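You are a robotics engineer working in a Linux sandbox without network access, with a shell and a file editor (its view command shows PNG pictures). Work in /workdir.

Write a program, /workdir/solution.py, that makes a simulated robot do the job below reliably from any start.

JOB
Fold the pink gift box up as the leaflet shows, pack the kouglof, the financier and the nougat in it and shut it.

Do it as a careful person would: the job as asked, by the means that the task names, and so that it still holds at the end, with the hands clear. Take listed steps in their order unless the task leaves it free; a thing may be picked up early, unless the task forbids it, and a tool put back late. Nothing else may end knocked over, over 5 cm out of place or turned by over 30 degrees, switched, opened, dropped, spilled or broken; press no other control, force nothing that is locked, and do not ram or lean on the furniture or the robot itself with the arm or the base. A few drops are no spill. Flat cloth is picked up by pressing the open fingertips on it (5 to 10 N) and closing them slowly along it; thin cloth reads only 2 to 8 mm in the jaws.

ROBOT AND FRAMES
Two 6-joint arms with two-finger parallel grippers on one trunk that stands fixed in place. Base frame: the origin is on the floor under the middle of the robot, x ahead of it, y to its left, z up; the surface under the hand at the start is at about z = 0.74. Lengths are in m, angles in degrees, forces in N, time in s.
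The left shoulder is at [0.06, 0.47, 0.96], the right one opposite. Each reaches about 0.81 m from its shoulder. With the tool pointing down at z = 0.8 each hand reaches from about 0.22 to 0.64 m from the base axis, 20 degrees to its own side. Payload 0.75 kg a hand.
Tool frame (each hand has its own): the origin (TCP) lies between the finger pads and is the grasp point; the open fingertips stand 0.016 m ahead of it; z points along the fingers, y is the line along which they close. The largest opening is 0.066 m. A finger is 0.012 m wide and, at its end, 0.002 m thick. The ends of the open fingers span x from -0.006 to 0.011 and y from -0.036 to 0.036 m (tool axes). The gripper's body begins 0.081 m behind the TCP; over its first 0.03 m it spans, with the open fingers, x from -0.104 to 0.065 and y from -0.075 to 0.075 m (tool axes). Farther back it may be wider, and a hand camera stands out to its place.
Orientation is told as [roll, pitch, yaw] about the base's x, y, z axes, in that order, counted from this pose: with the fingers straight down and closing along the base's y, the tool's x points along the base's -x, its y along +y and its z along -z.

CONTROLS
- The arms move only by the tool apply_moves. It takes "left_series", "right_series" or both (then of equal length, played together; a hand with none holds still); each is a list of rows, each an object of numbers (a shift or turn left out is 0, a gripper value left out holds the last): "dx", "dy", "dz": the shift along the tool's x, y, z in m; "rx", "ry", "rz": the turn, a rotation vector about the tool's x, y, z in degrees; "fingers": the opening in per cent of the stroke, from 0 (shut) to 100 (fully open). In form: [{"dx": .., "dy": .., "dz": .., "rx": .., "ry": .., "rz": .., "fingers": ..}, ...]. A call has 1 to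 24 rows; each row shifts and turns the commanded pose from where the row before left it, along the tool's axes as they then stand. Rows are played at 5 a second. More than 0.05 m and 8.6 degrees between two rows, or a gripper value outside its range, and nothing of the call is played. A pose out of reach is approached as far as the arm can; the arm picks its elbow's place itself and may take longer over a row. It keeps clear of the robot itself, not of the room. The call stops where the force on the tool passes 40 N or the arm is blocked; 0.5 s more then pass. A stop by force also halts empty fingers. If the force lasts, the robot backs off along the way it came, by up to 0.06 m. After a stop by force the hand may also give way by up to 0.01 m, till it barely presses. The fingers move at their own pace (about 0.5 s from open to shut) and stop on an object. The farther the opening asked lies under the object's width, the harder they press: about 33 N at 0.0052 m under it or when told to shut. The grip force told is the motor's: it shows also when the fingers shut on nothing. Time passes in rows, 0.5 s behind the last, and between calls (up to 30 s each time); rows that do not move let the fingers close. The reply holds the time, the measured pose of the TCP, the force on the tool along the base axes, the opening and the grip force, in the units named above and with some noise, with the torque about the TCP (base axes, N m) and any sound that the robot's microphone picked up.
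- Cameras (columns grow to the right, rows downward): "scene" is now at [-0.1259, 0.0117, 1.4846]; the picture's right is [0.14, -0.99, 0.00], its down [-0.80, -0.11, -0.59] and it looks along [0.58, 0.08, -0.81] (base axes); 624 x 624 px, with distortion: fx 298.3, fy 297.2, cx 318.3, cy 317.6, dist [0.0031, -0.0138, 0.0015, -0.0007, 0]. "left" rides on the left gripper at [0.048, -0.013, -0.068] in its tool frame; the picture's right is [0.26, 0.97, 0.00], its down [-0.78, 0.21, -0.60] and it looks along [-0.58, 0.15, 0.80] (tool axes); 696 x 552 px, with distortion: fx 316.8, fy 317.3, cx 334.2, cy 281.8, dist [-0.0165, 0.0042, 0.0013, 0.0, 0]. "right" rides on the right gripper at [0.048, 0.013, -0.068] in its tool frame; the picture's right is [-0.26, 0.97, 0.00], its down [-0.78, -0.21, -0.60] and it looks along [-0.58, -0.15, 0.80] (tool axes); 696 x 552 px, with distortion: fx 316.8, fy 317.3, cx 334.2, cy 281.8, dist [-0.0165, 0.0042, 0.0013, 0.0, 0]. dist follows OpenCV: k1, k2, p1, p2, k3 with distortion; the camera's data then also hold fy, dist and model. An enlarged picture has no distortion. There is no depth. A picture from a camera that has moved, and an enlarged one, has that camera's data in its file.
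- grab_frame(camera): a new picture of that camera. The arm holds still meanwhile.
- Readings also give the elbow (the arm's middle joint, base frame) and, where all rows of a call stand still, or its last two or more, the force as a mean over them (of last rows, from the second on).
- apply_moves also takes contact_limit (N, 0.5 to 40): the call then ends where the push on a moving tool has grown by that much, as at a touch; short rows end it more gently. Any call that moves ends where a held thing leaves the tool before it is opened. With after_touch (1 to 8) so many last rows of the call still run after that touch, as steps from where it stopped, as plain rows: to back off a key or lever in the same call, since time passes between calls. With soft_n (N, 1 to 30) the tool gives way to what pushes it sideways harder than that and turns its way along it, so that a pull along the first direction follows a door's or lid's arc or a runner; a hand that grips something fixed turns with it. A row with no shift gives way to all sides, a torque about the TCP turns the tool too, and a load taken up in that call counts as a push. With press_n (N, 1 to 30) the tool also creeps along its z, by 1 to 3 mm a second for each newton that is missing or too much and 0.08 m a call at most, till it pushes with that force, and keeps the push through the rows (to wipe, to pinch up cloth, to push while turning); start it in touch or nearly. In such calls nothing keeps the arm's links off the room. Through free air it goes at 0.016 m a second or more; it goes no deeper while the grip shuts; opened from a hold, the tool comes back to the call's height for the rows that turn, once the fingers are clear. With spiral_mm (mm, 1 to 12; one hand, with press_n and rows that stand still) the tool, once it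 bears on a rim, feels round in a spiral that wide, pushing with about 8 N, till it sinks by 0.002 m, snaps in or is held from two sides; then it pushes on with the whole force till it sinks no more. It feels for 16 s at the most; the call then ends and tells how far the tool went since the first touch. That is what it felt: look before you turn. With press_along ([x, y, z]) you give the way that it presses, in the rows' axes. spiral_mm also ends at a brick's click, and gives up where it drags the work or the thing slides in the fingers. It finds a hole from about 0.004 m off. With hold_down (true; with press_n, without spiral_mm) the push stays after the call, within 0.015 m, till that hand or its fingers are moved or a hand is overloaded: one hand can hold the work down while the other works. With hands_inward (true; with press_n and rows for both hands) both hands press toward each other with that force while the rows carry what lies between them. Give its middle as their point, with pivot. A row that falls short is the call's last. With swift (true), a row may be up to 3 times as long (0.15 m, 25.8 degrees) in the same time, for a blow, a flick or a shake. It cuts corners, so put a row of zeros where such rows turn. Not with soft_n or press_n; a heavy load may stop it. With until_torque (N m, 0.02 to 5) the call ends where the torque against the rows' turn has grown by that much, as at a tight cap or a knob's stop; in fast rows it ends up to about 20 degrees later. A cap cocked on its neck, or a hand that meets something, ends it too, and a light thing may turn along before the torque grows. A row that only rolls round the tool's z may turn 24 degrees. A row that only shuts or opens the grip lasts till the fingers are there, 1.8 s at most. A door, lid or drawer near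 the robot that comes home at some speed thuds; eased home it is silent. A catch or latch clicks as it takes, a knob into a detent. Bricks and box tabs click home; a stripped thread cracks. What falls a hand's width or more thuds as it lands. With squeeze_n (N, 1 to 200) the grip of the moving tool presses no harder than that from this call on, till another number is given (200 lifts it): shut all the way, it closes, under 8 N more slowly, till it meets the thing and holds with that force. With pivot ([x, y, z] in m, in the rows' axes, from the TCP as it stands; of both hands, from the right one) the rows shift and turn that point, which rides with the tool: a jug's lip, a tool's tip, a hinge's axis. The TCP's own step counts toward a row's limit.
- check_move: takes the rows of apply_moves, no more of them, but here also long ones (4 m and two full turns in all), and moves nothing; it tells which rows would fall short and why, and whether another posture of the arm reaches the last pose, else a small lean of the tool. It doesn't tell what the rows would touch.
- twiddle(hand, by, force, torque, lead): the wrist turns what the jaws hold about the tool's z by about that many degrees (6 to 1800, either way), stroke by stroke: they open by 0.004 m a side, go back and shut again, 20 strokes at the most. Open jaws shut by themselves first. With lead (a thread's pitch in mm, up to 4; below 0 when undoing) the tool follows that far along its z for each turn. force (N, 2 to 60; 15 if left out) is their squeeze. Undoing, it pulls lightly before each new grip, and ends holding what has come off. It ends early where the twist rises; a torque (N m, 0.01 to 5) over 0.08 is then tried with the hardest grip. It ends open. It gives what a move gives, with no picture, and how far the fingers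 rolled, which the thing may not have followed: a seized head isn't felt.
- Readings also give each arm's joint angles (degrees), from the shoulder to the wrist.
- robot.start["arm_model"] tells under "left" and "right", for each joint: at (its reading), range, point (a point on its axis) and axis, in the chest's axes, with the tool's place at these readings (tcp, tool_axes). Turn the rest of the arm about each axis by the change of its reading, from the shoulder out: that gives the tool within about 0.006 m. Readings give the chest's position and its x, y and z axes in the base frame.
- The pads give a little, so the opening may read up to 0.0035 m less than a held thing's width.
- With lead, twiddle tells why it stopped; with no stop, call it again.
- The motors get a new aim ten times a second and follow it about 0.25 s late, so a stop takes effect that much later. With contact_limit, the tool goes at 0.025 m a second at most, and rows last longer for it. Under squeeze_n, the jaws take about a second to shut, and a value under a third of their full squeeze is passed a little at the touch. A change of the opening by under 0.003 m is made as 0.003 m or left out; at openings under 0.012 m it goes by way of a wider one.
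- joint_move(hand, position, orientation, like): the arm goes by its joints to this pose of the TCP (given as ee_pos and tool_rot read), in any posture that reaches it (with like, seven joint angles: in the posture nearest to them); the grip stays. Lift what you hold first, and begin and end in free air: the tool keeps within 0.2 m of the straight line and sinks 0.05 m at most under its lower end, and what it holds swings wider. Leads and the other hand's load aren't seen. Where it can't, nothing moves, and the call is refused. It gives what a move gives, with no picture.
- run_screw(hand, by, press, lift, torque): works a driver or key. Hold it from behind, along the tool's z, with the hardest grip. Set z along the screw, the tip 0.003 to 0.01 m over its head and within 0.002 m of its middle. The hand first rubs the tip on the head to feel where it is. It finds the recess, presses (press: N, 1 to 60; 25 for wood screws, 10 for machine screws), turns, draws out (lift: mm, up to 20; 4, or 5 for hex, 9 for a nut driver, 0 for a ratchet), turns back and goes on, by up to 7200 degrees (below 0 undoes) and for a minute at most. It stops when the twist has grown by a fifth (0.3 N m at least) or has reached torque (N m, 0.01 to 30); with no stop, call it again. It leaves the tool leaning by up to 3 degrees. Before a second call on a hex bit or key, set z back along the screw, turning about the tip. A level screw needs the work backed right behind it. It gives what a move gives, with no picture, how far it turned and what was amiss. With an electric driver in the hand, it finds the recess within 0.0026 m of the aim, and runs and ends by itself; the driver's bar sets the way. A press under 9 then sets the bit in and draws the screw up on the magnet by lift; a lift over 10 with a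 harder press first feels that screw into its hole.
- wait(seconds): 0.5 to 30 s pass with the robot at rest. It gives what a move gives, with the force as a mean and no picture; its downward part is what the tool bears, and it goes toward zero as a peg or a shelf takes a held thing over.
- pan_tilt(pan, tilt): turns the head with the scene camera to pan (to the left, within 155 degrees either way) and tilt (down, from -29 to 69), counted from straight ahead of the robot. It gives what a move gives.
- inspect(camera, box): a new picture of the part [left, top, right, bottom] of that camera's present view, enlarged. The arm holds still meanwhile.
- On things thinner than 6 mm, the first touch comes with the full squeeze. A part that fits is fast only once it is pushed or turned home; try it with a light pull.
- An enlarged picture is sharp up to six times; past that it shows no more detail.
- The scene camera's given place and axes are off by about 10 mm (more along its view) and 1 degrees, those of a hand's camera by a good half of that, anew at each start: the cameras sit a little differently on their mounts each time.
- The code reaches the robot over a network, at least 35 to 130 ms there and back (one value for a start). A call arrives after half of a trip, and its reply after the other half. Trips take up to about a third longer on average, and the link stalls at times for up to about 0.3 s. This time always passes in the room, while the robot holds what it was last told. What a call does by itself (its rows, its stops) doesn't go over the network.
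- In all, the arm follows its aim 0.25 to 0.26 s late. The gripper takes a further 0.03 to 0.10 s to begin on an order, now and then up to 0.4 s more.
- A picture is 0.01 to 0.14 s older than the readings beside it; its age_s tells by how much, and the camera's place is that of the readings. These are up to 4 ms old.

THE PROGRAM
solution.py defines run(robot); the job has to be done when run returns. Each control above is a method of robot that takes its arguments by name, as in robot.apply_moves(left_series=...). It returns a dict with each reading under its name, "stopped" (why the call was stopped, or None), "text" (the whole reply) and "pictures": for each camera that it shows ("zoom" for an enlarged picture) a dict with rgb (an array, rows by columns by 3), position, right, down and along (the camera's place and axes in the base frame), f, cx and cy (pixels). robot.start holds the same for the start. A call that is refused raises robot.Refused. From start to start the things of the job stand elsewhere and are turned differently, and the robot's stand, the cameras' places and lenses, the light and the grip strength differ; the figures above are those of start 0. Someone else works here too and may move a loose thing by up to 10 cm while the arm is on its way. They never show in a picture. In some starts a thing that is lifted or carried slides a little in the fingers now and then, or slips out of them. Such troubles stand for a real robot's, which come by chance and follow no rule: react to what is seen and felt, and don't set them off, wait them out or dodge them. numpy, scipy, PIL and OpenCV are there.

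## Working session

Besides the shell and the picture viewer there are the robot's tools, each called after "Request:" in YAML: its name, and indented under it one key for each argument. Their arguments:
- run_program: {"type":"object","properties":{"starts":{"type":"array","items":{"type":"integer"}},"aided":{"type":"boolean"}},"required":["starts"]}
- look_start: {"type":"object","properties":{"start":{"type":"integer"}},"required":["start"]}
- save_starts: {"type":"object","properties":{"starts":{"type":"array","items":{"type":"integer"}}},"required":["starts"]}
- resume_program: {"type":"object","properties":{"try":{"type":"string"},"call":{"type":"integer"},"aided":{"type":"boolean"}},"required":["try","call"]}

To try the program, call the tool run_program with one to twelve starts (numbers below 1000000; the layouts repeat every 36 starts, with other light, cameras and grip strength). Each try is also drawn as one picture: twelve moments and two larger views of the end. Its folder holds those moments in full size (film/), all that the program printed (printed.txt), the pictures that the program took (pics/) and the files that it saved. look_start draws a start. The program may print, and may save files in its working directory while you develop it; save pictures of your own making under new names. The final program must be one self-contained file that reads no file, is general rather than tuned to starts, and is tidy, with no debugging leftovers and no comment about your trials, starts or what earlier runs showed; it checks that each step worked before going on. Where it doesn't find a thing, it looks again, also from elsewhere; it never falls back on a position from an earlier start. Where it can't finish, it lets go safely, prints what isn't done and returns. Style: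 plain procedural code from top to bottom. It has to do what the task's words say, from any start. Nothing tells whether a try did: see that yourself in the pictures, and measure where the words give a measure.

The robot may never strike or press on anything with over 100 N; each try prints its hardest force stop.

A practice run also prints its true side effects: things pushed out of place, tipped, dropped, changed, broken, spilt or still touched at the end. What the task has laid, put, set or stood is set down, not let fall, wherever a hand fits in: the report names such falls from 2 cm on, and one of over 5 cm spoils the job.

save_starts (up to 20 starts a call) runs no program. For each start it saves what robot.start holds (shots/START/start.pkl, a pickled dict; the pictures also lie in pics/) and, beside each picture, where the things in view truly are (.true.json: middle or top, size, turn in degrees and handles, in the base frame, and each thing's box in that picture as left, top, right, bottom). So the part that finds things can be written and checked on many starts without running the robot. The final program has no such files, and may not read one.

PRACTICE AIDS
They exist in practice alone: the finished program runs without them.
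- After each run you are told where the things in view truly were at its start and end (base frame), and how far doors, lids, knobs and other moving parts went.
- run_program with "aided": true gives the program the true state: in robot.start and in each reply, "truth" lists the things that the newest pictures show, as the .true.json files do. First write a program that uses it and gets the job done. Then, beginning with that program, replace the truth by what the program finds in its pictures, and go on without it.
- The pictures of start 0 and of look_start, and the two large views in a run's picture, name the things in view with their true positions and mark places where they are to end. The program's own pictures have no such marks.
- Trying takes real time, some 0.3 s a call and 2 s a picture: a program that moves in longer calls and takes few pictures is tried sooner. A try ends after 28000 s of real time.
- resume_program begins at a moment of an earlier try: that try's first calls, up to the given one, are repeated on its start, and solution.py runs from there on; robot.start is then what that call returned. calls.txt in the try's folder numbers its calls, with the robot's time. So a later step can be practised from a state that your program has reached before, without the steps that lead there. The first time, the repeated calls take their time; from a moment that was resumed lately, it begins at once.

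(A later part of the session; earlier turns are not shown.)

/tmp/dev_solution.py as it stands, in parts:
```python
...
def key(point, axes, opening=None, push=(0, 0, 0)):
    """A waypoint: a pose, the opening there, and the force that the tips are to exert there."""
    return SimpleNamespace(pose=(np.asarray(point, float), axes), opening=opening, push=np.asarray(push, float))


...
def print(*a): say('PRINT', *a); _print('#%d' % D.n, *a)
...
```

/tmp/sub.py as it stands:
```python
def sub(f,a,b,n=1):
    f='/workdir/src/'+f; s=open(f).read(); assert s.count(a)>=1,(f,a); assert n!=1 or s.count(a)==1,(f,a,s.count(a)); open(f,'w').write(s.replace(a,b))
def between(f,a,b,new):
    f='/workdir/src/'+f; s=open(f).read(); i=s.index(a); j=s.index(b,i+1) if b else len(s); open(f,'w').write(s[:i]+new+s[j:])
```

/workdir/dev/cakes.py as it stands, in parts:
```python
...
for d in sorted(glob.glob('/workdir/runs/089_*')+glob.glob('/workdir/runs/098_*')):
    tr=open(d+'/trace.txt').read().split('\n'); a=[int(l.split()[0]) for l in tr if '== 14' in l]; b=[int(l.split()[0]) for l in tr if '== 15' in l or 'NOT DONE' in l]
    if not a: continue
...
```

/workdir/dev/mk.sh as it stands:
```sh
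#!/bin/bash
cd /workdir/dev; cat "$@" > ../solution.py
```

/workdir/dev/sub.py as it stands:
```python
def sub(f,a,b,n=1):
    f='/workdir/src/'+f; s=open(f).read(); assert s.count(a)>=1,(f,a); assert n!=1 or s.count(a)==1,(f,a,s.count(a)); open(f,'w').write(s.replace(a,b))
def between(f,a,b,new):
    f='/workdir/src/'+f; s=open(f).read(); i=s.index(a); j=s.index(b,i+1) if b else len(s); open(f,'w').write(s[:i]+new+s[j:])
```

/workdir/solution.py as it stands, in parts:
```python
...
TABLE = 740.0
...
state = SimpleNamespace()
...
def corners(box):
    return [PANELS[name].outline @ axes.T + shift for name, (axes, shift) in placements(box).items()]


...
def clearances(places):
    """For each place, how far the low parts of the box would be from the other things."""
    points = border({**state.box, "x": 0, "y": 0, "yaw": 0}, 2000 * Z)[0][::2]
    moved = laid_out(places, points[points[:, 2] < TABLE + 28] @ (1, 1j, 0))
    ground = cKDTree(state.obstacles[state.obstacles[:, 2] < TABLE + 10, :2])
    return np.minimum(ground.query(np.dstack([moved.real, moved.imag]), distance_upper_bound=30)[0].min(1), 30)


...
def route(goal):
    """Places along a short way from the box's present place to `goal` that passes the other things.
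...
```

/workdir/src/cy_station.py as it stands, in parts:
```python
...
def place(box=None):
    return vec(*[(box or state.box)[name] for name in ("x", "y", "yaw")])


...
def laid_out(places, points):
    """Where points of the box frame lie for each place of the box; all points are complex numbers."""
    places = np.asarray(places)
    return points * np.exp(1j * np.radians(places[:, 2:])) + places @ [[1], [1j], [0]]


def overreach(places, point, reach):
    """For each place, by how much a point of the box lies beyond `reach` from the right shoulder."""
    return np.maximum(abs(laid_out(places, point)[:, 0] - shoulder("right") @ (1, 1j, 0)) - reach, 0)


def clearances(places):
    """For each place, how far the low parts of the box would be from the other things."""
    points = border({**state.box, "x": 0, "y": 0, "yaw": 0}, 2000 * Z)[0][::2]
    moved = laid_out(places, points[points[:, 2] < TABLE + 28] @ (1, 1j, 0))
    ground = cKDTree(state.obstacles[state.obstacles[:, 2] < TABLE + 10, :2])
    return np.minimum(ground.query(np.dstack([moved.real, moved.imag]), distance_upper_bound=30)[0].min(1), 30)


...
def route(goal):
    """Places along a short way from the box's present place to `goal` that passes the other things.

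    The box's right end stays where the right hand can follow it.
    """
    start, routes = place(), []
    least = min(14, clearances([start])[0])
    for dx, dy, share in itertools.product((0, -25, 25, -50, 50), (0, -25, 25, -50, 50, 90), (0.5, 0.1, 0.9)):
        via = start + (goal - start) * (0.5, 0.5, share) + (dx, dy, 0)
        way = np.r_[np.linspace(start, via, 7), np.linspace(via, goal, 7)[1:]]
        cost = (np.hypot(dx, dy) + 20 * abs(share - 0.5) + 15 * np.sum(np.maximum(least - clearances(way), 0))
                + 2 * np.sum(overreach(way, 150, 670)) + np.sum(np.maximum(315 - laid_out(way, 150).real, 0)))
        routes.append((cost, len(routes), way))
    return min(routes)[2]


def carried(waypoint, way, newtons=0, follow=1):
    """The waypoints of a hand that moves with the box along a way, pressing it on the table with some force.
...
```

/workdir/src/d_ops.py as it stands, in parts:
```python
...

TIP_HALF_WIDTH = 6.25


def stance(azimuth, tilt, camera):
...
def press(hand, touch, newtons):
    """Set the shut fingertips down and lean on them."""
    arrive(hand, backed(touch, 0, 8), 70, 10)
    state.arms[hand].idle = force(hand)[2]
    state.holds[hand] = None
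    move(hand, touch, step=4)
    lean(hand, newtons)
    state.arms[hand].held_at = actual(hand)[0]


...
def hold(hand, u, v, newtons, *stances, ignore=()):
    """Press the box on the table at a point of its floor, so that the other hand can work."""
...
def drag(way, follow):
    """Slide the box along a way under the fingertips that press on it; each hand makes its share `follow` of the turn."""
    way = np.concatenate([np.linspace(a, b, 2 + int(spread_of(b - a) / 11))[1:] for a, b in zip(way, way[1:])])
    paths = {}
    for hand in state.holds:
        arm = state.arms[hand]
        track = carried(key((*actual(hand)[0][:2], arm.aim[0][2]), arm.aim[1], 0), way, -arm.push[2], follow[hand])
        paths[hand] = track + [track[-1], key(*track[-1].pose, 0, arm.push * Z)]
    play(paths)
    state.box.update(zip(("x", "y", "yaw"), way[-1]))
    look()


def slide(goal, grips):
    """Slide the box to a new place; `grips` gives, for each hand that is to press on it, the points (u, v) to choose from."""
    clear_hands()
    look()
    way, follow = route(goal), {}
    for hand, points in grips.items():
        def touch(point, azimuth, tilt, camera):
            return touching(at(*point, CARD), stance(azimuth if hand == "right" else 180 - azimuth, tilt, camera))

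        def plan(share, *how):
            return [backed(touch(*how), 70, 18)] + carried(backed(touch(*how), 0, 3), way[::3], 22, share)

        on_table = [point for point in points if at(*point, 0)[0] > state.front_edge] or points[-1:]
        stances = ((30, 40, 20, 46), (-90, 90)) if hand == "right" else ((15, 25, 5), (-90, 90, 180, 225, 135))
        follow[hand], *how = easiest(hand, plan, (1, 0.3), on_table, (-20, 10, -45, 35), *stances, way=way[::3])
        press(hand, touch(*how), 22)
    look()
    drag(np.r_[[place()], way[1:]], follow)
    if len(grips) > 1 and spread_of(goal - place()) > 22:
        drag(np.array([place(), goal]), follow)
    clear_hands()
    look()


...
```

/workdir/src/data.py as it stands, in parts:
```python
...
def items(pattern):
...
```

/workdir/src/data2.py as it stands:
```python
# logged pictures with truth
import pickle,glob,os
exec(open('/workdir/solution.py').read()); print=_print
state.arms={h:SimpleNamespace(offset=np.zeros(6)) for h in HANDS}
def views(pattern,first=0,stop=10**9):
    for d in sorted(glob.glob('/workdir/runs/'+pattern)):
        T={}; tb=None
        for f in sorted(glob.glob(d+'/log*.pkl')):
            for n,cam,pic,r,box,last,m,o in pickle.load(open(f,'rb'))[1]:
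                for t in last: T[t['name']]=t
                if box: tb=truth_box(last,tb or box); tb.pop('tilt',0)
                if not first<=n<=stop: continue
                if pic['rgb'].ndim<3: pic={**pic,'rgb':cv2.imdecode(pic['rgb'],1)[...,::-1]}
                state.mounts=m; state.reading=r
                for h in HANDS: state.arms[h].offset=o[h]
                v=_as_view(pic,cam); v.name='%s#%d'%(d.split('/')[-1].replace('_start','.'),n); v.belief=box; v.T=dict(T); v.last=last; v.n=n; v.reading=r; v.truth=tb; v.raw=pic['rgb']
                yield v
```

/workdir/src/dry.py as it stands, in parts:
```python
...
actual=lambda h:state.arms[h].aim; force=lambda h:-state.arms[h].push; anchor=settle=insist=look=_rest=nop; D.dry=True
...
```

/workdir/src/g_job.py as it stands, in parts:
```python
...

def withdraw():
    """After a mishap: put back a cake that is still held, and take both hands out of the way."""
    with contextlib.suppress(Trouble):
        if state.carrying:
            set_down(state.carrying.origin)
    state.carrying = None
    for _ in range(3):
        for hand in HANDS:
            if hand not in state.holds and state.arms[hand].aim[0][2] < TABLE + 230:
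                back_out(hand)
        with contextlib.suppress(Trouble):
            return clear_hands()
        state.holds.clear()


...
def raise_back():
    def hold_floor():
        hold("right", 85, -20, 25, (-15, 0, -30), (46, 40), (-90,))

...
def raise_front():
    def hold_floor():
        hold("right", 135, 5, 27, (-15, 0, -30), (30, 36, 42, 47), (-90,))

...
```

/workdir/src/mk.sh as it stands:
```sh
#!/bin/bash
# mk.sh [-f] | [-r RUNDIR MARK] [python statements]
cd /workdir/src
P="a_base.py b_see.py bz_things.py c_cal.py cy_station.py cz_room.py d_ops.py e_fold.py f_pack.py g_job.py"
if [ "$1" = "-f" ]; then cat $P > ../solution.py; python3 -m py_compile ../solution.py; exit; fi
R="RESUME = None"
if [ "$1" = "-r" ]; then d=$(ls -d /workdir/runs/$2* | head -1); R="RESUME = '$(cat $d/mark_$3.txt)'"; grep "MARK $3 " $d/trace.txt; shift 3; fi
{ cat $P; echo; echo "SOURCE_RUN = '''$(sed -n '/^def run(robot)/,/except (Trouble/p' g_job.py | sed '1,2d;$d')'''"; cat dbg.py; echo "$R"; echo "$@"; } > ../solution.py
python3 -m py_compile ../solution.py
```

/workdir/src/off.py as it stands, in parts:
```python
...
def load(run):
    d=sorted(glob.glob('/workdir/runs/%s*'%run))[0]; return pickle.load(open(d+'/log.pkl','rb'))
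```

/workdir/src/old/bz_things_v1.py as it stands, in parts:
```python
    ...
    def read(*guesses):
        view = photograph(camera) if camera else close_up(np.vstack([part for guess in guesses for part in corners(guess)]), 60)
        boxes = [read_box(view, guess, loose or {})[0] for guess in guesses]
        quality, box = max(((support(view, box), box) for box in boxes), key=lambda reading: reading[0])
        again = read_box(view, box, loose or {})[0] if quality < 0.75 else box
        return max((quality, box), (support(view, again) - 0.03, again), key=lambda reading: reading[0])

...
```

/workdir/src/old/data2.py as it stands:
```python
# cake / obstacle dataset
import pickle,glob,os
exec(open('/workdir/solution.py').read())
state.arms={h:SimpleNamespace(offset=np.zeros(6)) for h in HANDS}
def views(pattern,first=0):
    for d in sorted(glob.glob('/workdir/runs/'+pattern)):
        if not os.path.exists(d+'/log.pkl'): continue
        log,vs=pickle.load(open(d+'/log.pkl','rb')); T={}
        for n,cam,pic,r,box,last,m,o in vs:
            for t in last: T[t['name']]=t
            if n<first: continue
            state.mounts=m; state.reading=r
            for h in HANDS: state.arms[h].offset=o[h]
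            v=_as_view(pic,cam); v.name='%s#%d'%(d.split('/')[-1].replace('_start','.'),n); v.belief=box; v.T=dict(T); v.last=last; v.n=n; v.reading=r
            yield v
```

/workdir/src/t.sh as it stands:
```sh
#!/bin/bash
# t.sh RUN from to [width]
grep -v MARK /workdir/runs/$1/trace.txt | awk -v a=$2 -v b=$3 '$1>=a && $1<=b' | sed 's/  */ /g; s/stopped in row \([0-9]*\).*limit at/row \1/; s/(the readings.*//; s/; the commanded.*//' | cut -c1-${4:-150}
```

```bash
cd /workdir/src; cat > /tmp/e.py <<'EOF'
exec(open('/tmp/sub.py').read())
sub('g_job.py','hold("right", 85, -20, 25, (-15, 0, -30), (46, 40), (-90,))','hold("right", 85, -20, 25, (-30, -40), (43,), (-90,))')
sub('g_job.py','(30, 36, 42, 47), (-90,))','(30, 36, 41), (-90,))')
sub('d_ops.py','((30, 40, 20, 46), (-90, 90))','((30, 40, 20), (-90, 90))')
sub('d_ops.py','''    """Set the shut fingertips down and lean on them."""''','''    """Set the shut fingertips down and lean on them; the jaws must not slant by much over 40 degrees, or a tip digs in."""''')
EOF
python3 /tmp/e.py
cat > sum.py <<'EOF'
"""sum.py RUN...: repeats, troubles and misreadings of runs"""
import sys,glob,re,collections
for pat in sys.argv[1:]:
  for d in sorted(glob.glob('/workdir/runs/%s*'%pat)):
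    try: L=[re.sub(' +',' ',l.strip()) for l in open(d+'/trace.txt') if 'MARK' not in l]
    except FileNotFoundError: continue
    ops=collections.Counter(); out=[]
    for l in L:
        n,w=l.split()[:2]; r=l[len(n)+1:]
        if w in('slide','carry','withdraw'): ops[w]+=1
        elif w in 'calibrate tip_up lift_lid overfold_back fold_front fold_ear raise_side square_back crease_top roll_over click_home bend_wing pinch_wing bend_flap pack shut_lid press_lid'.split(): ops[r.replace('tip_up left','tip').replace('left','l').replace('right','r').replace(' ','.')]+=1
        elif w=='STOP': out.append(n+':STOP'+('(left)' if 'held' in l else ''))
        elif w=='PRINT' and 'END' not in l: out.append(n+':'+r[6:90])
        elif w=='look' and '|' in l:
            t=l.split('|')[1].split(None,2)
            bad=[m for m in re.findall(r'(\w+) (-?\d+)!(-?\d+)',l) if abs(int(m[1])-int(m[2]))>14]
            if bad or float(t[1])<0.7: out.append(n+':'+(t[1] if float(t[1])<.7 else '')+','.join('%s %s!%s'%m for m in bad))
        elif 'heard' in l and 'click' not in l: out.append(n+':'+r[:50])
    print(d.split('_')[-1],' '.join('%s*%d'%x for x in ops.items() if x[1]>1 or 'square' in x[0]),'|','; '.join(out)[:520])
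EOF
python3 sum.py 099 098_start2
```

```text
start12 slide*2 carry*5 square_back.r*1 | 355:rfe 78!93; 364:rfe 78!93; 374:rfe 78!93; 385:rfe 78!93; 396:rfe 78!93; 404:rfe 78!93; 416:rfe 78!93; 746:STOP(left); 788:0.68
start13 slide*3 carry*6 fold_ear.r.back*2 square_back.r*1 | 603:lt 40!56,li 40!25; 626:STOP(left); 795:STOP(left)
start14 slide*2 tip.flap*2 carry*5 square_back.r*1 | 599:lt 35!57,li 42!23; 623:STOP(left); 656:STOP(left); 809:STOP(left); 857:0.64
start15 slide*3 carry*5 square_back.r*1 | 461:STOP(left); 571:lt 69!54; 578:STOP(left); 776:STOP(left); 777:STOP(left); 779:STOP(left); 839:0.66
start17 slide*3 withdraw*4 | 97:While lifting the lid: the right arm does not reach [411. 132. 742.].; 197:STOP; 197:While lifting the lid: a move was stopped: stopped in row 1 (right hand): the force ; 206:flap -30!16; 207:flap -30!16; 210:flap -31!16; 237:While folding the back wall: the box is not in sight.; 240:NOT DONE stage 2 the box is not in sight
start18 slide*3 carry*5 square_back.r*1 crease_top.r*2 roll_over.r*2 click_home.r*2 | 480:rt 85!58,ri 19!50; 512:rfe 75!91; 629:lt 73!57,li 27!42; 829:STOP(left); 830:STOP(left); 831:STOP(left); 874:0.67; 895:0.67
start19 slide*3 tip.flap*2 carry*5 square_back.r*1 pack.financier*2 | 719:While packing the cakes: the financier is not under the hand.; 829:STOP(left); 851:flap 72!92; 871:0.64
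start8 slide*2 carry*5 square_back.r*1 | 536:lt 71!54; 592:STOP(left); 719:STOP(left); 763:0.66
start9 slide*3 tip.flap*2 carry*5 square_back.r*1 | 603:lt 69!54,li 30!45; 610:STOP(left); 817:STOP(left); 842:0.59; 861:0.63
start2 slide*2 tip.flap*4 carry*5 square_back.r*1 | 571:rt 32!52,ri 46!25; 689:lt 40!56,li 39!23; 885:STOP(left); 886:STOP(left); 911:flap 69!92,lw 147!102; 914:lw 147!102; 929:0.63lw 147!102
```

```bash
cd /workdir/src; ./t.sh 099_start18 440 560 150 | grep -v pressed | cut -c1-140; ./t.sh 099_start19 700 735 150
```

```text
 444 grip l[-64 -9 5 e 1 0 1 F 1 -1 22 g0] r[104 32 32 e -1 3 -1 F -2 0 3 g2]
 447 peak (318 149 -83) front 88 back 93 rbe 96 l[-64 -10 5 e 1 -1 1 F 0 -1 24 g0] r[104 17 25 e 2 -5 -0 F -1 8 6 g2]
 449 look (318 149 -83) back 90 rbe 87 | q 0.97 
 449 crease_top right
 462 peak (318 150 -83) rfe 89 ro 85 rt 96 ri 8 l[-65 -9 5 e 1 -0 1 F 1 -1 23 g0] r[105 -4 59 e 0 -0 -3 F 3 -3 24 g0]
 464 look (318 150 -83) ro 52 rt 56 ri 20 | q 0.98 
 464 roll_over right
 474 look (318 150 -83) ro 89 rt 75 ri 95 | q 0.97 
 474 click_home right
 480 look (318 150 -83) rfe 84 ro 49 rt 58 ri 50 | q 0.97 rt 85!58 ri 19!50
 487 look (318 151 -83) | q 0.97 
 491 look (318 151 -83) | q 0.98 rfe 75!84
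 495 look (318 151 -83) | q 0.98 rfe 75!84
 495 crease_top right
 510 peak (318 151 -83) rfe 107 rbe 107 ro 53 ri 62 l[-65 -9 5 e -0 1 1 F 1 1 19 g0] r[104 -8 59 e -1 -1 -3 F 4 -5 26 g0]
 512 look (318 151 -83) rfe 91 rbe 87 ri 50 | q 0.97 rfe 75!91
 512 roll_over right
 520 heard: click
 522 look (318 152 -82) ro 90 rt 82 ri 97 | q 0.92 rfe 75!89 rt 73!82
 522 click_home right
 528 look (318 152 -82) rt 87 ri 92 | q 0.96 rfe 75!89
 528 == 8 work_at((330, 110, -97))
 528 == 9 raise_strip("left")
 528 carry [330. 120. -97.]
 535 look (317 154 -82) | q 0.95 
 541 grip l[-39 -52 32 e 1 1 0 F -0 -1 1 g2]
 558 fold_ear left front
 703 cake financier q 0.92 [ 399. -113.] 54 ([0.398, -0.114, 0.753], 53.0, 0)
 704 cake kouglof q 0.80 [ 463. -160.] 0 ([0.461, -0.163, 0.755], 53.0, 0)
 705 cake nougat q 0.97 [336. -66.] 54 ([0.334, -0.066, 0.754], 53.0, 0)
 705 carry [325. 90. -27.]
 706 look (324 134 -98) | q 0.95 
 711 grip l[-41 -53 31 e -2 -1 -1 F 0 1 4 g2]
 716 pack financier
 719 PRINT While packing the cakes: the financier is not under the hand.
 719 withdraw
 726 cake financier q 0.90 [ 434. -141.] 45 ([0.433, -0.142, 0.753], 45.0, 0)
 727 cake kouglof q 0.91 [ 490. -196.] 0 ([0.49, -0.199, 0.755], 45.0, 0)
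 728 cake nougat q 0.97 [378. -86.] 45 ([0.377, -0.086, 0.754], 45.0, 0)
 728 pack financier
```

```bash
cd /workdir/src; cat > mv.py <<'EOF'
"""mv.py RUN...: when things other than the box moved"""
import sys,glob,pickle,os,numpy as np
for pat in sys.argv[1:]:
  for d in sorted(glob.glob('/workdir/runs/%s*'%pat)):
    last={}; out=[]
    for f in sorted(glob.glob(d+'/log*.pkl')):
        for v in pickle.load(open(f,'rb'))[1]:
            for t in v[5]:
                n=t['name']
                if n.startswith('pink') or n.startswith('twine'): continue
                c=np.array(t['centre'])*1000
                if n in last and np.linalg.norm(c-last[n][1])>2.5 and (n not in('kouglof','financier','nougat') or np.linalg.norm(c-last[n][1])<110): out.append('%s %d-%d %s'%(n[:6],last[n][0],v[0],np.round(c-last[n][1]).astype(int)))
                last[n]=v[0],c
    print(d.split('/')[-1],*out,sep='; ')
EOF
python3 mv.py 099 098 089 | cut -c1-330; sed -n 711,719p ../runs/099_start19/calls.txt
```

```text
099_start12; kouglo 724-731 [29 53  0]; financ 724-731 [62 70  0]; nougat 724-731 [-6 35  0]; kouglo 751-768 [-9  1  0]; financ 751-768 [-8  1  0]; nougat 751-768 [-13   0   0]
099_start13; kouglo 200-203 [ 0 -9  0]; financ 200-203 [ -5 -20   0]; nougat 200-203 [ -9 -31   0]; financ 203-205 [-1 -3  0]; nougat 203-205 [-2 -4  0]; gold c 111-217 [ -6 -23   0]; kouglo 753-765 [10 -3  0]; financ 753-765 [ 11 -13   0]; kouglo 771-778 [17 11  0]; financ 771-778 [44 31  0]; nougat 771-778 [-17  -3   0]; kougl
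099_start14; kouglo 779-788 [22 56  0]; financ 779-788 [46 80  0]; nougat 779-788 [-13  38   0]; kouglo 814-833 [-7  0  0]; financ 814-833 [-7  1  0]; nougat 814-833 [-9  0  0]
099_start15; kouglo 746-753 [26 12  0]; financ 746-753 [65 45  0]; nougat 746-753 [-13 -17   0]; kouglo 757-769 [-1 -3  8]; financ 757-769 [ 0 -3 12]; nougat 757-769 [ 0 -3  4]; kouglo 769-782 [ 9 -5 -8]; financ 769-782 [ 12  -5 -12]; nougat 769-782 [ 7 -7 -4]; kouglo 803-819 [-7  0 -1]; financ 803-819 [-6  0  0]; nougat 803-819
099_start17; financ 226-235 [ -6 -29   0]; nougat 226-235 [-10 -29   0]
099_start18; financ 726-734 [4 0 0]; nougat 773-784 [1 5 2]; kouglo 804-812 [31 24  0]; financ 804-812 [67 57  0]; nougat 804-812 [-11  -7   0]; kouglo 823-835 [10  0  0]; financ 823-835 [13  1  0]; nougat 823-835 [12  1  0]; kouglo 835-837 [-4  1  0]; financ 835-837 [-5  1  0]; nougat 835-837 [-4  0  0]; kouglo 856-872 [-7  1  
099_start19; kouglo 709-716 [ 29 -36   0]; financ 709-716 [ 35 -28   0]; nougat 709-716 [ 43 -20   0]; gold c 378-719 [ 35 -29   0]; kouglo 786-796 [2 2 0]; kouglo 802-809 [14 41  0]; financ 802-809 [57 72  0]; nougat 802-809 [-27  12   0]; kouglo 813-824 [ 0 -2  5]; financ 813-824 [-1 -2  7]; nougat 813-824 [ 0 -3  3]; kouglo 8
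099_start8; kouglo 696-703 [25 52  0]; financ 696-703 [56 69  0]; nougat 696-703 [-11  33   0]; kouglo 715-723 [3 0 0]; financ 715-723 [5 0 0]; kouglo 725-743 [-9  0  0]; financ 725-743 [-9  0  0]; nougat 725-743 [-9  0  0]
099_start9; financ 716-726 [2 0 2]; nougat 745-759 [-84 -18   0]; kouglo 790-800 [21 49  0]; financ 790-800 [48 77  0]; nougat 790-800 [-16  17   0]; kouglo 822-840 [-6 -1  0]; financ 822-840 [-3  0  0]; nougat 822-840 [-10  -1   0]
098_start10; kouglo 672-679 [0 3 0]; nougat 698-711 [ 20 -23   0]; kouglo 741-748 [28 49  0]; financ 741-748 [63 67  0]; nougat 741-748 [-7 31  0]; kouglo 759-767 [3 0 0]; financ 759-767 [4 0 0]; nougat 759-767 [ 3 -1  0]; kouglo 788-805 [-9  1 -1]; financ 788-805 [-8  1  0]; nougat 788-805 [-11   1   0]
098_start11; kouglo 704-711 [2 2 1]; kouglo 749-756 [24 52  0]; financ 749-756 [54 72  0]; nougat 749-756 [-10  29   0]; kouglo 767-778 [ 6 -1 -1]; financ 767-778 [ 9 -1  0]; nougat 767-778 [ 4 -1  0]; kouglo 801-817 [-6  0  0]; financ 801-817 [-4  0  0]; nougat 801-817 [-9 -1  0]
098_start12
098_start19
098_start2; financ 788-799 [-3 -1  0]; kouglo 860-870 [23 58  0]; financ 860-870 [52 78  0]; nougat 860-870 [-10  34   0]; kouglo 881-890 [5 0 0]; financ 881-890 [6 1 0]; nougat 881-890 [4 0 0]; kouglo 892-909 [-14   2   0]; financ 892-909 [-14   2   0]; nougat 892-909 [-13   1   0]; nougat 914-920 [-2  2  0]
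098_start4; kouglo 692-699 [24 52  0]; financ 692-699 [58 69  0]; nougat 692-699 [-9 32  0]; kouglo 711-720 [5 1 0]; financ 711-720 [7 2 0]; nougat 711-720 [3 1 0]; kouglo 722-740 [-10   4   0]; financ 722-740 [-8  4  0]; nougat 722-740 [-14   3   0]
098_start6; kouglo 666-673 [-1  4  0]; nougat 685-693 [-1  3  1]; kouglo 711-718 [20 51  0]; financ 711-718 [55 68  0]; nougat 711-718 [-12  32   0]; kouglo 722-733 [ 0 -2  6]; financ 722-733 [-1 -2  8]; nougat 722-733 [ 0 -3  3]; kouglo 733-742 [ 4 -3 -6]; financ 733-742 [ 7 -3 -8]; nougat 733-742 [ 2 -3 -3]; financ 744-751 [-2
098_start9
089_start0; financ 646-662 [-21  -6  -1]; kouglo 688-696 [3 3 1]; kouglo 738-745 [23 32  0]; financ 738-745 [54 51  0]; nougat 738-745 [-12  14   0]; kouglo 779-786 [6 2 0]; financ 779-786 [7 1 0]; nougat 779-786 [5 1 0]; financ 786-788 [-14   2   0]; nougat 786-788 [-12   2   0]; nougat 792-794 [-3  0  0]
089_start1; kouglo 657-665 [24 59  0]; financ 657-665 [52 82  0]; nougat 657-665 [-10  35   0]; kouglo 673-683 [ 3 -1  0]; financ 673-683 [4 0 0]; kouglo 685-692 [ 7 -1  0]; financ 685-692 [10 -1  0]; nougat 685-692 [ 4 -2  0]; kouglo 692-694 [-6  1  0]; financ 692-694 [-9  2  0]; nougat 692-694 [-3  2  0]; kouglo 694-696 [-6  0
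089_start16; kouglo 749-758 [16 39  0]; financ 749-758 [53 83  0]; nougat 749-758 [-27   1   0]; kouglo 765-777 [ 3 -1  0]; financ 765-777 [3 0 0]; nougat 765-777 [ 3 -1  0]; kouglo 793-799 [ 6 -1 -1]; financ 793-799 [ 8 -1  0]; kouglo 799-801 [-5  1  0]; financ 799-801 [-7  1  0]; nougat 799-801 [-2  2  0]; kouglo 803-805 [-6 -
089_start19
089_start3; financ 611-618 [-3 -1  0]; nougat 643-658 [-56   8   0]; kouglo 692-699 [25 24  0]; financ 692-699 [59 46  0]; nougat 692-699 [-14   1   0]; kouglo 707-717 [ 3 -1  0]; financ 707-717 [4 0 0]; kouglo 738-740 [-5  1  0]; financ 738-740 [-7  1  0]; nougat 738-740 [-2  2  0]; kouglo 740-742 [-4  2  0]; financ 740-742 [-4
089_start5; financ 658-673 [-2  2  0]; kouglo 702-711 [25 54  0]; financ 702-711 [57 74  0]; nougat 702-711 [-7 33  0]; kouglo 729-736 [11  0  0]; financ 729-736 [13  0  0]; nougat 729-736 [ 9 -1  0]; kouglo 736-738 [-9  3  0]; financ 736-738 [-12   3   0]; nougat 736-738 [-6  3  0]; kouglo 738-740 [-7 -1  0]; financ 738-740 [-7
089_start7; slate  71-98 [-1  3  0]; kouglo 877-884 [24 49  0]; financ 877-884 [56 68  0]; nougat 877-884 [-10  32   0]; financ 904-906 [0 0 3]; financ 906-913 [-1 -2 -3]; kouglo 922-928 [ 6 -4  0]; financ 922-928 [ 6 -4  0]; nougat 922-928 [ 5 -4  0]; kouglo 928-930 [-10   2   0]; financ 928-930 [-14   0   0]; nougat 928-930 [-
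089_start9; kouglo 753-761 [0 4 0]
711 1242.2 s apply_moves
712 1246.6 s apply_moves
713 1248.9 s apply_moves
714 1249.7 s joint_move
715 1253.2 s apply_moves
716 1253.3 s inspect
717 1254.6 s joint_move
718 1257.9 s apply_moves
719 1258.0 s grab_frame
```

```bash
cd /workdir/src; ./t.sh 099_start13 180 225 140; cat > /tmp/r.py <<'EOF'
import os; os.chdir('/tmp'); exec(open('/workdir/solution.py').read()); print=_print
exec(open('/workdir/src/data2.py').read().split('\n',2)[2]) if 0 else 0
import glob
img=[]
for run_,c,goal,start in (('099_start19',705,(325,90,-27),(324,134,-98)),('099_start13',int(sys.argv[1]) if 0 else None,(380,200,-107),None)):
    if c is None: c=[int(l.split()[0]) for l in open('/workdir/runs/%s/trace.txt'%run_) if 'slide' in l and '380' in l][0]
    n,s,_,_=pickle.loads(zlib.decompress(base64.b64decode(open('/workdir/runs/%s/mark_c%d.txt'%(run_,c)).read()))); vars(state).update(s)
    if start: state.box.update(zip(('x','y','yaw'),start))
    w=route(state.station); print(run_,state.station,np.round(w[[0,6,12]]).tolist(),clearances(w), len(state.obstacles),len(state.dish))
    im=np.full((700,600,3),255,'u1'); P=lambda p:(int(450-p[1]),int(700-p[0]))
    for p in state.obstacles: cv2.circle(im,P(p),1,(0,0,200),-1)
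    for p in state.dish: cv2.circle(im,P(p),1,(0,150,200),-1)
    for stop in w[::3]:
        for cs in corners({**state.box,**dict(zip(('x','y','yaw'),stop))}):
            if cs[:,2].min()<TABLE+20: cv2.polylines(im,[np.array([P(p) for p in cs])],True,(200,100,0))
    img.append(im[100:600])
cv2.imwrite('/tmp/m.png',np.hstack(img))
EOF
./mk.sh "D.trace=set()"; python3 /tmp/r.py
```

```text
 180 look (320 241 -60) rbe -19 | q 0.94 E [-2.6 -4.9 -1.3]
 191 pressed r[135 -20 4 e -1 -0 2 F 0 0 21 g0]
 199 pressed l[-27 -4 3 e 3 1 -0 F 6 1 23 g0] r[135 -20 4 e -1 0 2 F -1 3 19 g0]
 200 look (319 240 -60) | q 0.95 E [-2.3 -5.4 -1.4]
 203 look (384 202 -99) back 79 | q 0.95 E [-3.2 -5. -0.6]
 205 look (389 198 -103) | q 0.94 E [-3.1 -5.5 -0.6]
 214 look (386 200 -103) | q 0.93 E [-2.6 -5.3 -0.5]
 214 tip_up left right inner
 217 look (386 200 -103) | q 0.97 E [-2.9 -5.2 -0.5]
099_start19 [325.  90. -27.] [[324.0, 134.0, -98.0], [324.0, 112.0, -62.0], [325.0, 90.0, -27.0]] [30. 30. 30. 30. 30. 30. 30. 30. 30. 30. 30. 30. 30.] 723 404
099_start13 [ 380.  200. -107.] [[315.0, 243.0, -60.0], [347.0, 272.0, -83.0], [380.0, 200.0, -107.0]] [14.  17.  18.4 19.7 24.5 26.7 28.6 14.2 14.  17.5 20.8 25.  19.5] 1112 404
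```

View /tmp/m.png

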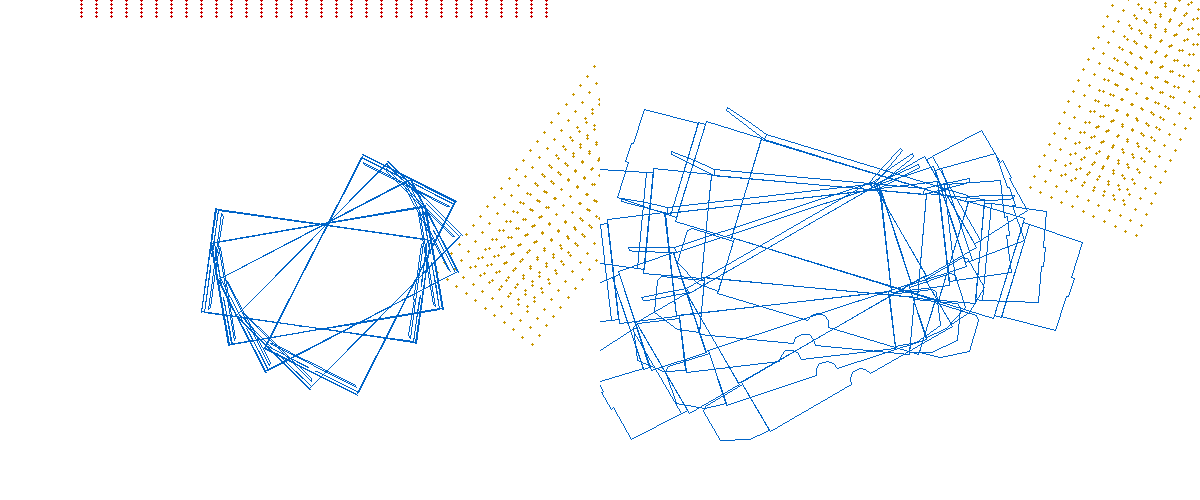

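```bash
cd /workdir/src; cat > /tmp/sl.py <<'EOF'
import sys,glob,pickle,re,numpy as np
for d in sorted(sum([glob.glob('/workdir/runs/%s_*'%p) for p in sys.argv[1:]],[])):
    L=[re.sub(' +',' ',l.strip()) for l in open(d+'/trace.txt') if 'MARK' not in l]
    V=[]
    for f in sorted(glob.glob(d+'/log0[0-4].pkl')):
        for v in pickle.load(open(f,'rb'))[1]:
            for t in v[5]:
                if t['name']=='pink gift box' and v[1]=='scene': V.append((v[0],t['centre'][0]*1000,t['centre'][1]*1000,t['yaw']))
    for i,l in enumerate(L):
        if l.split()[1]!='slide': continue
        g=[float(x) for x in re.findall(r'-?\d+\.',l)]; P=[]
        for m in L[i+1:]:
            w=m.split()[1]
            if w=='pressed': P.append(m)
            elif w not in('look','plan'): break
        P=[p for p in P if ' l[' in p and ' r[' in p]
        if not P: continue
        n=int(P[0].split()[0]); u=re.findall(r'[lr]\[(-?\d+) (-?\d+)',P[0]); S=[v for v in V if n<v[0]<n+8]
        print(d.split('_')[-1][5:],*['%s,%s'%x for x in u],'|',*['(%.0f %.0f %.0f)'%(v[1]-g[0],v[2]-g[1],v[3]-g[2]) for v in S])
EOF
python3 /tmp/sl.py 099 098
```

```text
10 -60,61 125,75 | (-58 -162 -18) (6 -11 2)
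10 -29,-6 150,1 | (-109 18 50) (-10 4 6) (1 -2 -1)
11 -59,60 150,-0 | (8 40 -36) (7 13 -9) (3 2 -1)
11 -29,-5 150,-2 | (-74 43 45) (-2 2 10) (5 -3 5)
12 -58,61 149,1 | (-25 -159 -15) (11 -9 2)
12 -28,-4 149,2 | (-66 22 50) (3 -2 9) (11 -3 3)
19 -61,60 151,-1 | (5 14 -38) (12 7 -9) (1 4 -2)
19 -29,-5 150,-1 | (-96 -25 45)
19 -31,-5 149,0 | (-97 -25 45)
19 -28,-5 149,0 | (-97 -25 45) (-6 0 16) (-6 0 16) (-6 0 16)
19 -141,0 149,-1 | (17 -10 5) (1 0 1)
2 -58,60 148,-1 | (16 -85 -27) (7 0 -1)
2 -30,-6 150,1 | (-78 25 47) (-6 -2 8) (3 -3 2)
4 -61,58 149,-0 | (37 -18 7) (-1 -4 -1)
4 -29,-5 151,-0 | (-75 38 45) (-7 -2 10) (1 -7 4)
6 -60,60 149,1 | (66 -53 -9) (4 -5 0)
6 -33,-5 150,1 | (-73 29 48) (-14 1 9) (-14 1 9) (-14 1 9)
9 -59,61 149,-1 | (-1 -14 -29) (0 6 -7) (-2 3 -1)
9 -31,-5 150,1 | (-73 15 44) (-9 4 11) (0 1 6)
12 -61,59 151,-0 | (-26 -160 -15) (11 -9 2)
12 -28,-4 149,-2 | (-69 22 51) (4 -1 10) (12 -3 4)
13 -59,59 149,1 | (23 -16 9) (13 -5 1)
13 -27,-4 135,-20 | (-61 40 47) (4 2 8) (9 -2 4)
14 -58,61 150,1 | (36 -42 -35) (5 6 -5) (-2 3 -1)
14 -30,-4 148,-1 | (-81 43 46) (-9 2 9) (-2 -1 5)
15 -31,-6 87,-20 | (-71 2 46) (4 8 21) (4 8 21) (4 8 21)
15 -140,-1 152,-2 | (5 4 18) (6 0 2)
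17 -61,60 123,76 | (4 -18 -55) (0 8 -11)
17 -59,60 150,1 | (1 5 -11) (-1 0 -2)
18 -60,61 150,2 | (43 44 -52) (2 16 -10) (-2 6 -2)
18 -30,-5 151,-1 | (-73 -11 43) (-5 -3 14) (1 -3 10)
18 -140,-2 150,0 | (14 -6 7) (-3 1 1)
19 -61,60 149,-1 | (-5 25 -38) (13 8 -9) (5 5 -2)
19 -31,-6 149,0 | (-94 -23 46) (-9 0 15) (-9 0 15) (-9 0 15)
19 -140,1 150,-2 | (17 -12 6) (2 -3 2)
8 -60,61 151,0 | (67 -59 -29) (2 2 -4)
8 -88,0 152,1 | (-70 45 41) (-17 -3 5) (-8 -1 0)
9 -58,62 150,2 | (0 -15 -29) (-2 5 -7) (-2 3 -2)
9 -32,-6 149,-2 | (-80 9 45) (-13 3 11) (-13 3 11) (-13 3 11)
```

```bash
cd /workdir/src; cat > /tmp/e.py <<'EOF'
exec(open('/tmp/sub.py').read())
sub('d_ops.py','TIP_HALF_WIDTH = 6.25\n','TIP_HALF_WIDTH = 6.25\nTURN_LEAD = 1.25  # the fingertips slip a little when they turn the box, so they have to turn further\n')
sub('d_ops.py','''    paths = {}
    for hand in state.holds:
        arm = state.arms[hand]
        track = carried(key((*actual(hand)[0][:2], arm.aim[0][2]), arm.aim[1], 0), way, -arm.push[2], follow[hand])
''','''    led, paths = place() + (way - place()) * (1, 1, TURN_LEAD), {}
    for hand in state.holds:
        arm = state.arms[hand]
        track = carried(key((*actual(hand)[0][:2], arm.aim[0][2]), arm.aim[1], 0), led, -arm.push[2], follow[hand] / TURN_LEAD)
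''')
sub('d_ops.py','''    drag(np.r_[[place()], way[1:]], follow)
''','''    for leg in np.array_split(way[1:], min(6, 1 + int(abs(goal[2] - way[0, 2]) / 14))):
        drag(np.r_[[place()], leg], follow)
''')
sub('cy_station.py','''    ground = cKDTree(state.obstacles[state.obstacles[:, 2] < TABLE + 10, :2])
''','''    things = np.r_[state.fixtures, state.dish]
    ground = cKDTree(things[things[:, 2] < TABLE + 10, :2])
''')
sub('cy_station.py','''        cost = (np.hypot(dx, dy) + 20 * abs(share - 0.5) + 15 * np.sum(np.maximum(least - clearances(way), 0))
                + 2 * np.sum(overreach(way, 150, 670)) + np.sum(np.maximum(315 - laid_out(way, 150).real, 0)))
''','''        room = clearances(way)
        cost = (np.hypot(dx, dy) + 20 * abs(share - 0.5) + np.sum(15 * np.maximum(least - room, 0) + 1.5 * np.maximum(25 - room, 0))
                + 2 * np.sum(overreach(way, 150, 670)) + np.sum(np.maximum(315 - laid_out(way, 150).real, 0)))
''')
EOF
python3 /tmp/e.py; ./mk.sh "D.trace=set()"; export OMP_NUM_THREADS=1; (python3 dry.py "(13,15,17,18,102,106,7)" > /tmp/d0.txt &  python3 dry.py "(16,19,101,105,10,9)" > /tmp/d1.txt; wait); sort -n /tmp/d0.txt /tmp/d1.txt | sed 's/; [a-z_]*\.[a-z.]*:move[^;]*//g' | sed 's/ c\[[^;]*;//g' | cut -c1-260
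```

```text
7 ; s[,290,180,-112] ; s[280,195,-62] ; slide:PRINT While lifting the lid: right unreachable [418. 133. 744.] in ['slide'] q [58. 71. 33. 3. 46. 67.]. ; lift_lid:move l arrive things -6 ; lift_lid:move l lift_lid things -6 ; s[,380,160,-107] ; slide:l plat 3 ;
9 ; s[310,190,-94] ; s[310,205,-62] ; s[,380,190,-107] ; pack.financier:r box 2 ; (23s)
10 ; s[280,195,-62] ; s[,380,160,-107] ; slide:l plat 3 box 4 ; (25s)
13 ; s[310,230,-52] ; s[300,235,-62] ; s[,380,200,-107] ; pack.financier:r plat 0 ; (22s)
15 ; s[310,210,-62] ; s[,380,210,-107] ; crease_top.r:r things 1 ; pack.financier:r box 2 ; pack.nougat:r box -1 ; (21s)
16 ; s[310,250,-92] ; s[310,215,-62] ; s[,380,240,-107] ; crease_top.r:r things 4 ; pack.financier:r box 2 ; pack.kouglof:r box 2 ; pack.nougat:r box -1 ; (22s)
17 ; s[,290,180,-117] ; s[280,195,-62] ; slide:PRINT While lifting the lid: right unreachable [419. 127. 744.] in ['slide'] q [59. 69. 37. -0. 44. 73.]. ; s[280,195,-62] ; s[,380,160,-107] ; slide:l plat 3 box 4 ; (25s)
18 ; s[310,225,-62] ; slide:PRINT While lifting the lid: right unreachable [391. 124. 743.] in ['slide'] q [55. 69. 37. 22. 51. 54.]. ; s[310,225,-62] ; s[,380,240,-107] ; crease_top.r:r things 0 ; pack.financier:r box 2 ; pack.kouglof:r box 2 ; (25s)
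19 ; s[310,225,-62] ; s[,380,260,-107] ; crease_top.r:r things 1 ; carry:r q6 2 ; pack.financier:r box 2 ; pack.kouglof:r box 2 ; pack.nougat:r box -1 ; (23s)
101 ; s[310,240,-88] ; s[310,235,-62] ; s[,380,240,-107] ; crease_top.r:r things 1 ; pack.financier:r box 2 ; (22s)
102 ; s[300,260,-76] ; s[300,265,-62] ; s[,380,240,-112] ; fold_ear.r.front:r plat 2 ; crease_top.r:r things 1 ; carry:r q6 0 ; pack.financier:r q5 -1 ; pack.financier:r plat -9 box -12 ; pack.financier:PRINT While packing the cakes: right unreachable [ 433. -
105 ; s[290,220,-88] ; s[300,245,-62] ; s[,380,210,-112] ; fold_ear.r.front:r plat 3 ; crease_top.r:r things 2 ; pack.financier:r plat -2 box 2 ; (25s)
106 ; s[300,270,-76] ; s[310,275,-62] ; slide:r q2 5 ; s[,380,220,-112] ; slide:r q2 1 plat -13 ; slide:move r lean q2 0 ; fold_ear.r.front:r plat -3 ; carry:r q6 3 ; pack.financier:r plat -20 box 1 ; (26s)
```

```bash
cd /workdir/src; ls; wc -l *.py; grep -n "TURN_LEAD" *.py
```

```text
a_base.py
b_see.py
bz_things.py
c_cal.py
chk.py
cy_station.py
cz_room.py
d_ops.py
data.py
data2.py
dbg.py
dry.py
dry20.sh
e_fold.py
ex.sh
exn.py
f_pack.py
g_job.py
lay.py
mk.sh
mv.py
off.py
old
remark.py
smap.py
sum.py
t.sh
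tr.sh
v1.py
vw.py
   323 a_base.py
   402 b_see.py
   134 bz_things.py
   115 c_cal.py
    36 chk.py
    78 cy_station.py
   115 cz_room.py
   182 d_ops.py
    16 data.py
    17 data2.py
   137 dbg.py
    61 dry.py
   375 e_fold.py
    12 exn.py
   224 f_pack.py
   256 g_job.py
    22 lay.py
    14 mv.py
     4 off.py
    16 remark.py
    23 smap.py
    19 sum.py
    11 v1.py
    13 vw.py
  2605 total
d_ops.py:6:TURN_LEAD = 1.25  # the fingertips slip a little when they turn the box, so they have to turn further
d_ops.py:110:    led, paths = place() + (way - place()) * (1, 1, TURN_LEAD), {}
d_ops.py:113:        track = carried(key((*actual(hand)[0][:2], arm.aim[0][2]), arm.aim[1], 0), led, -arm.push[2], follow[hand] / TURN_LEAD)
```

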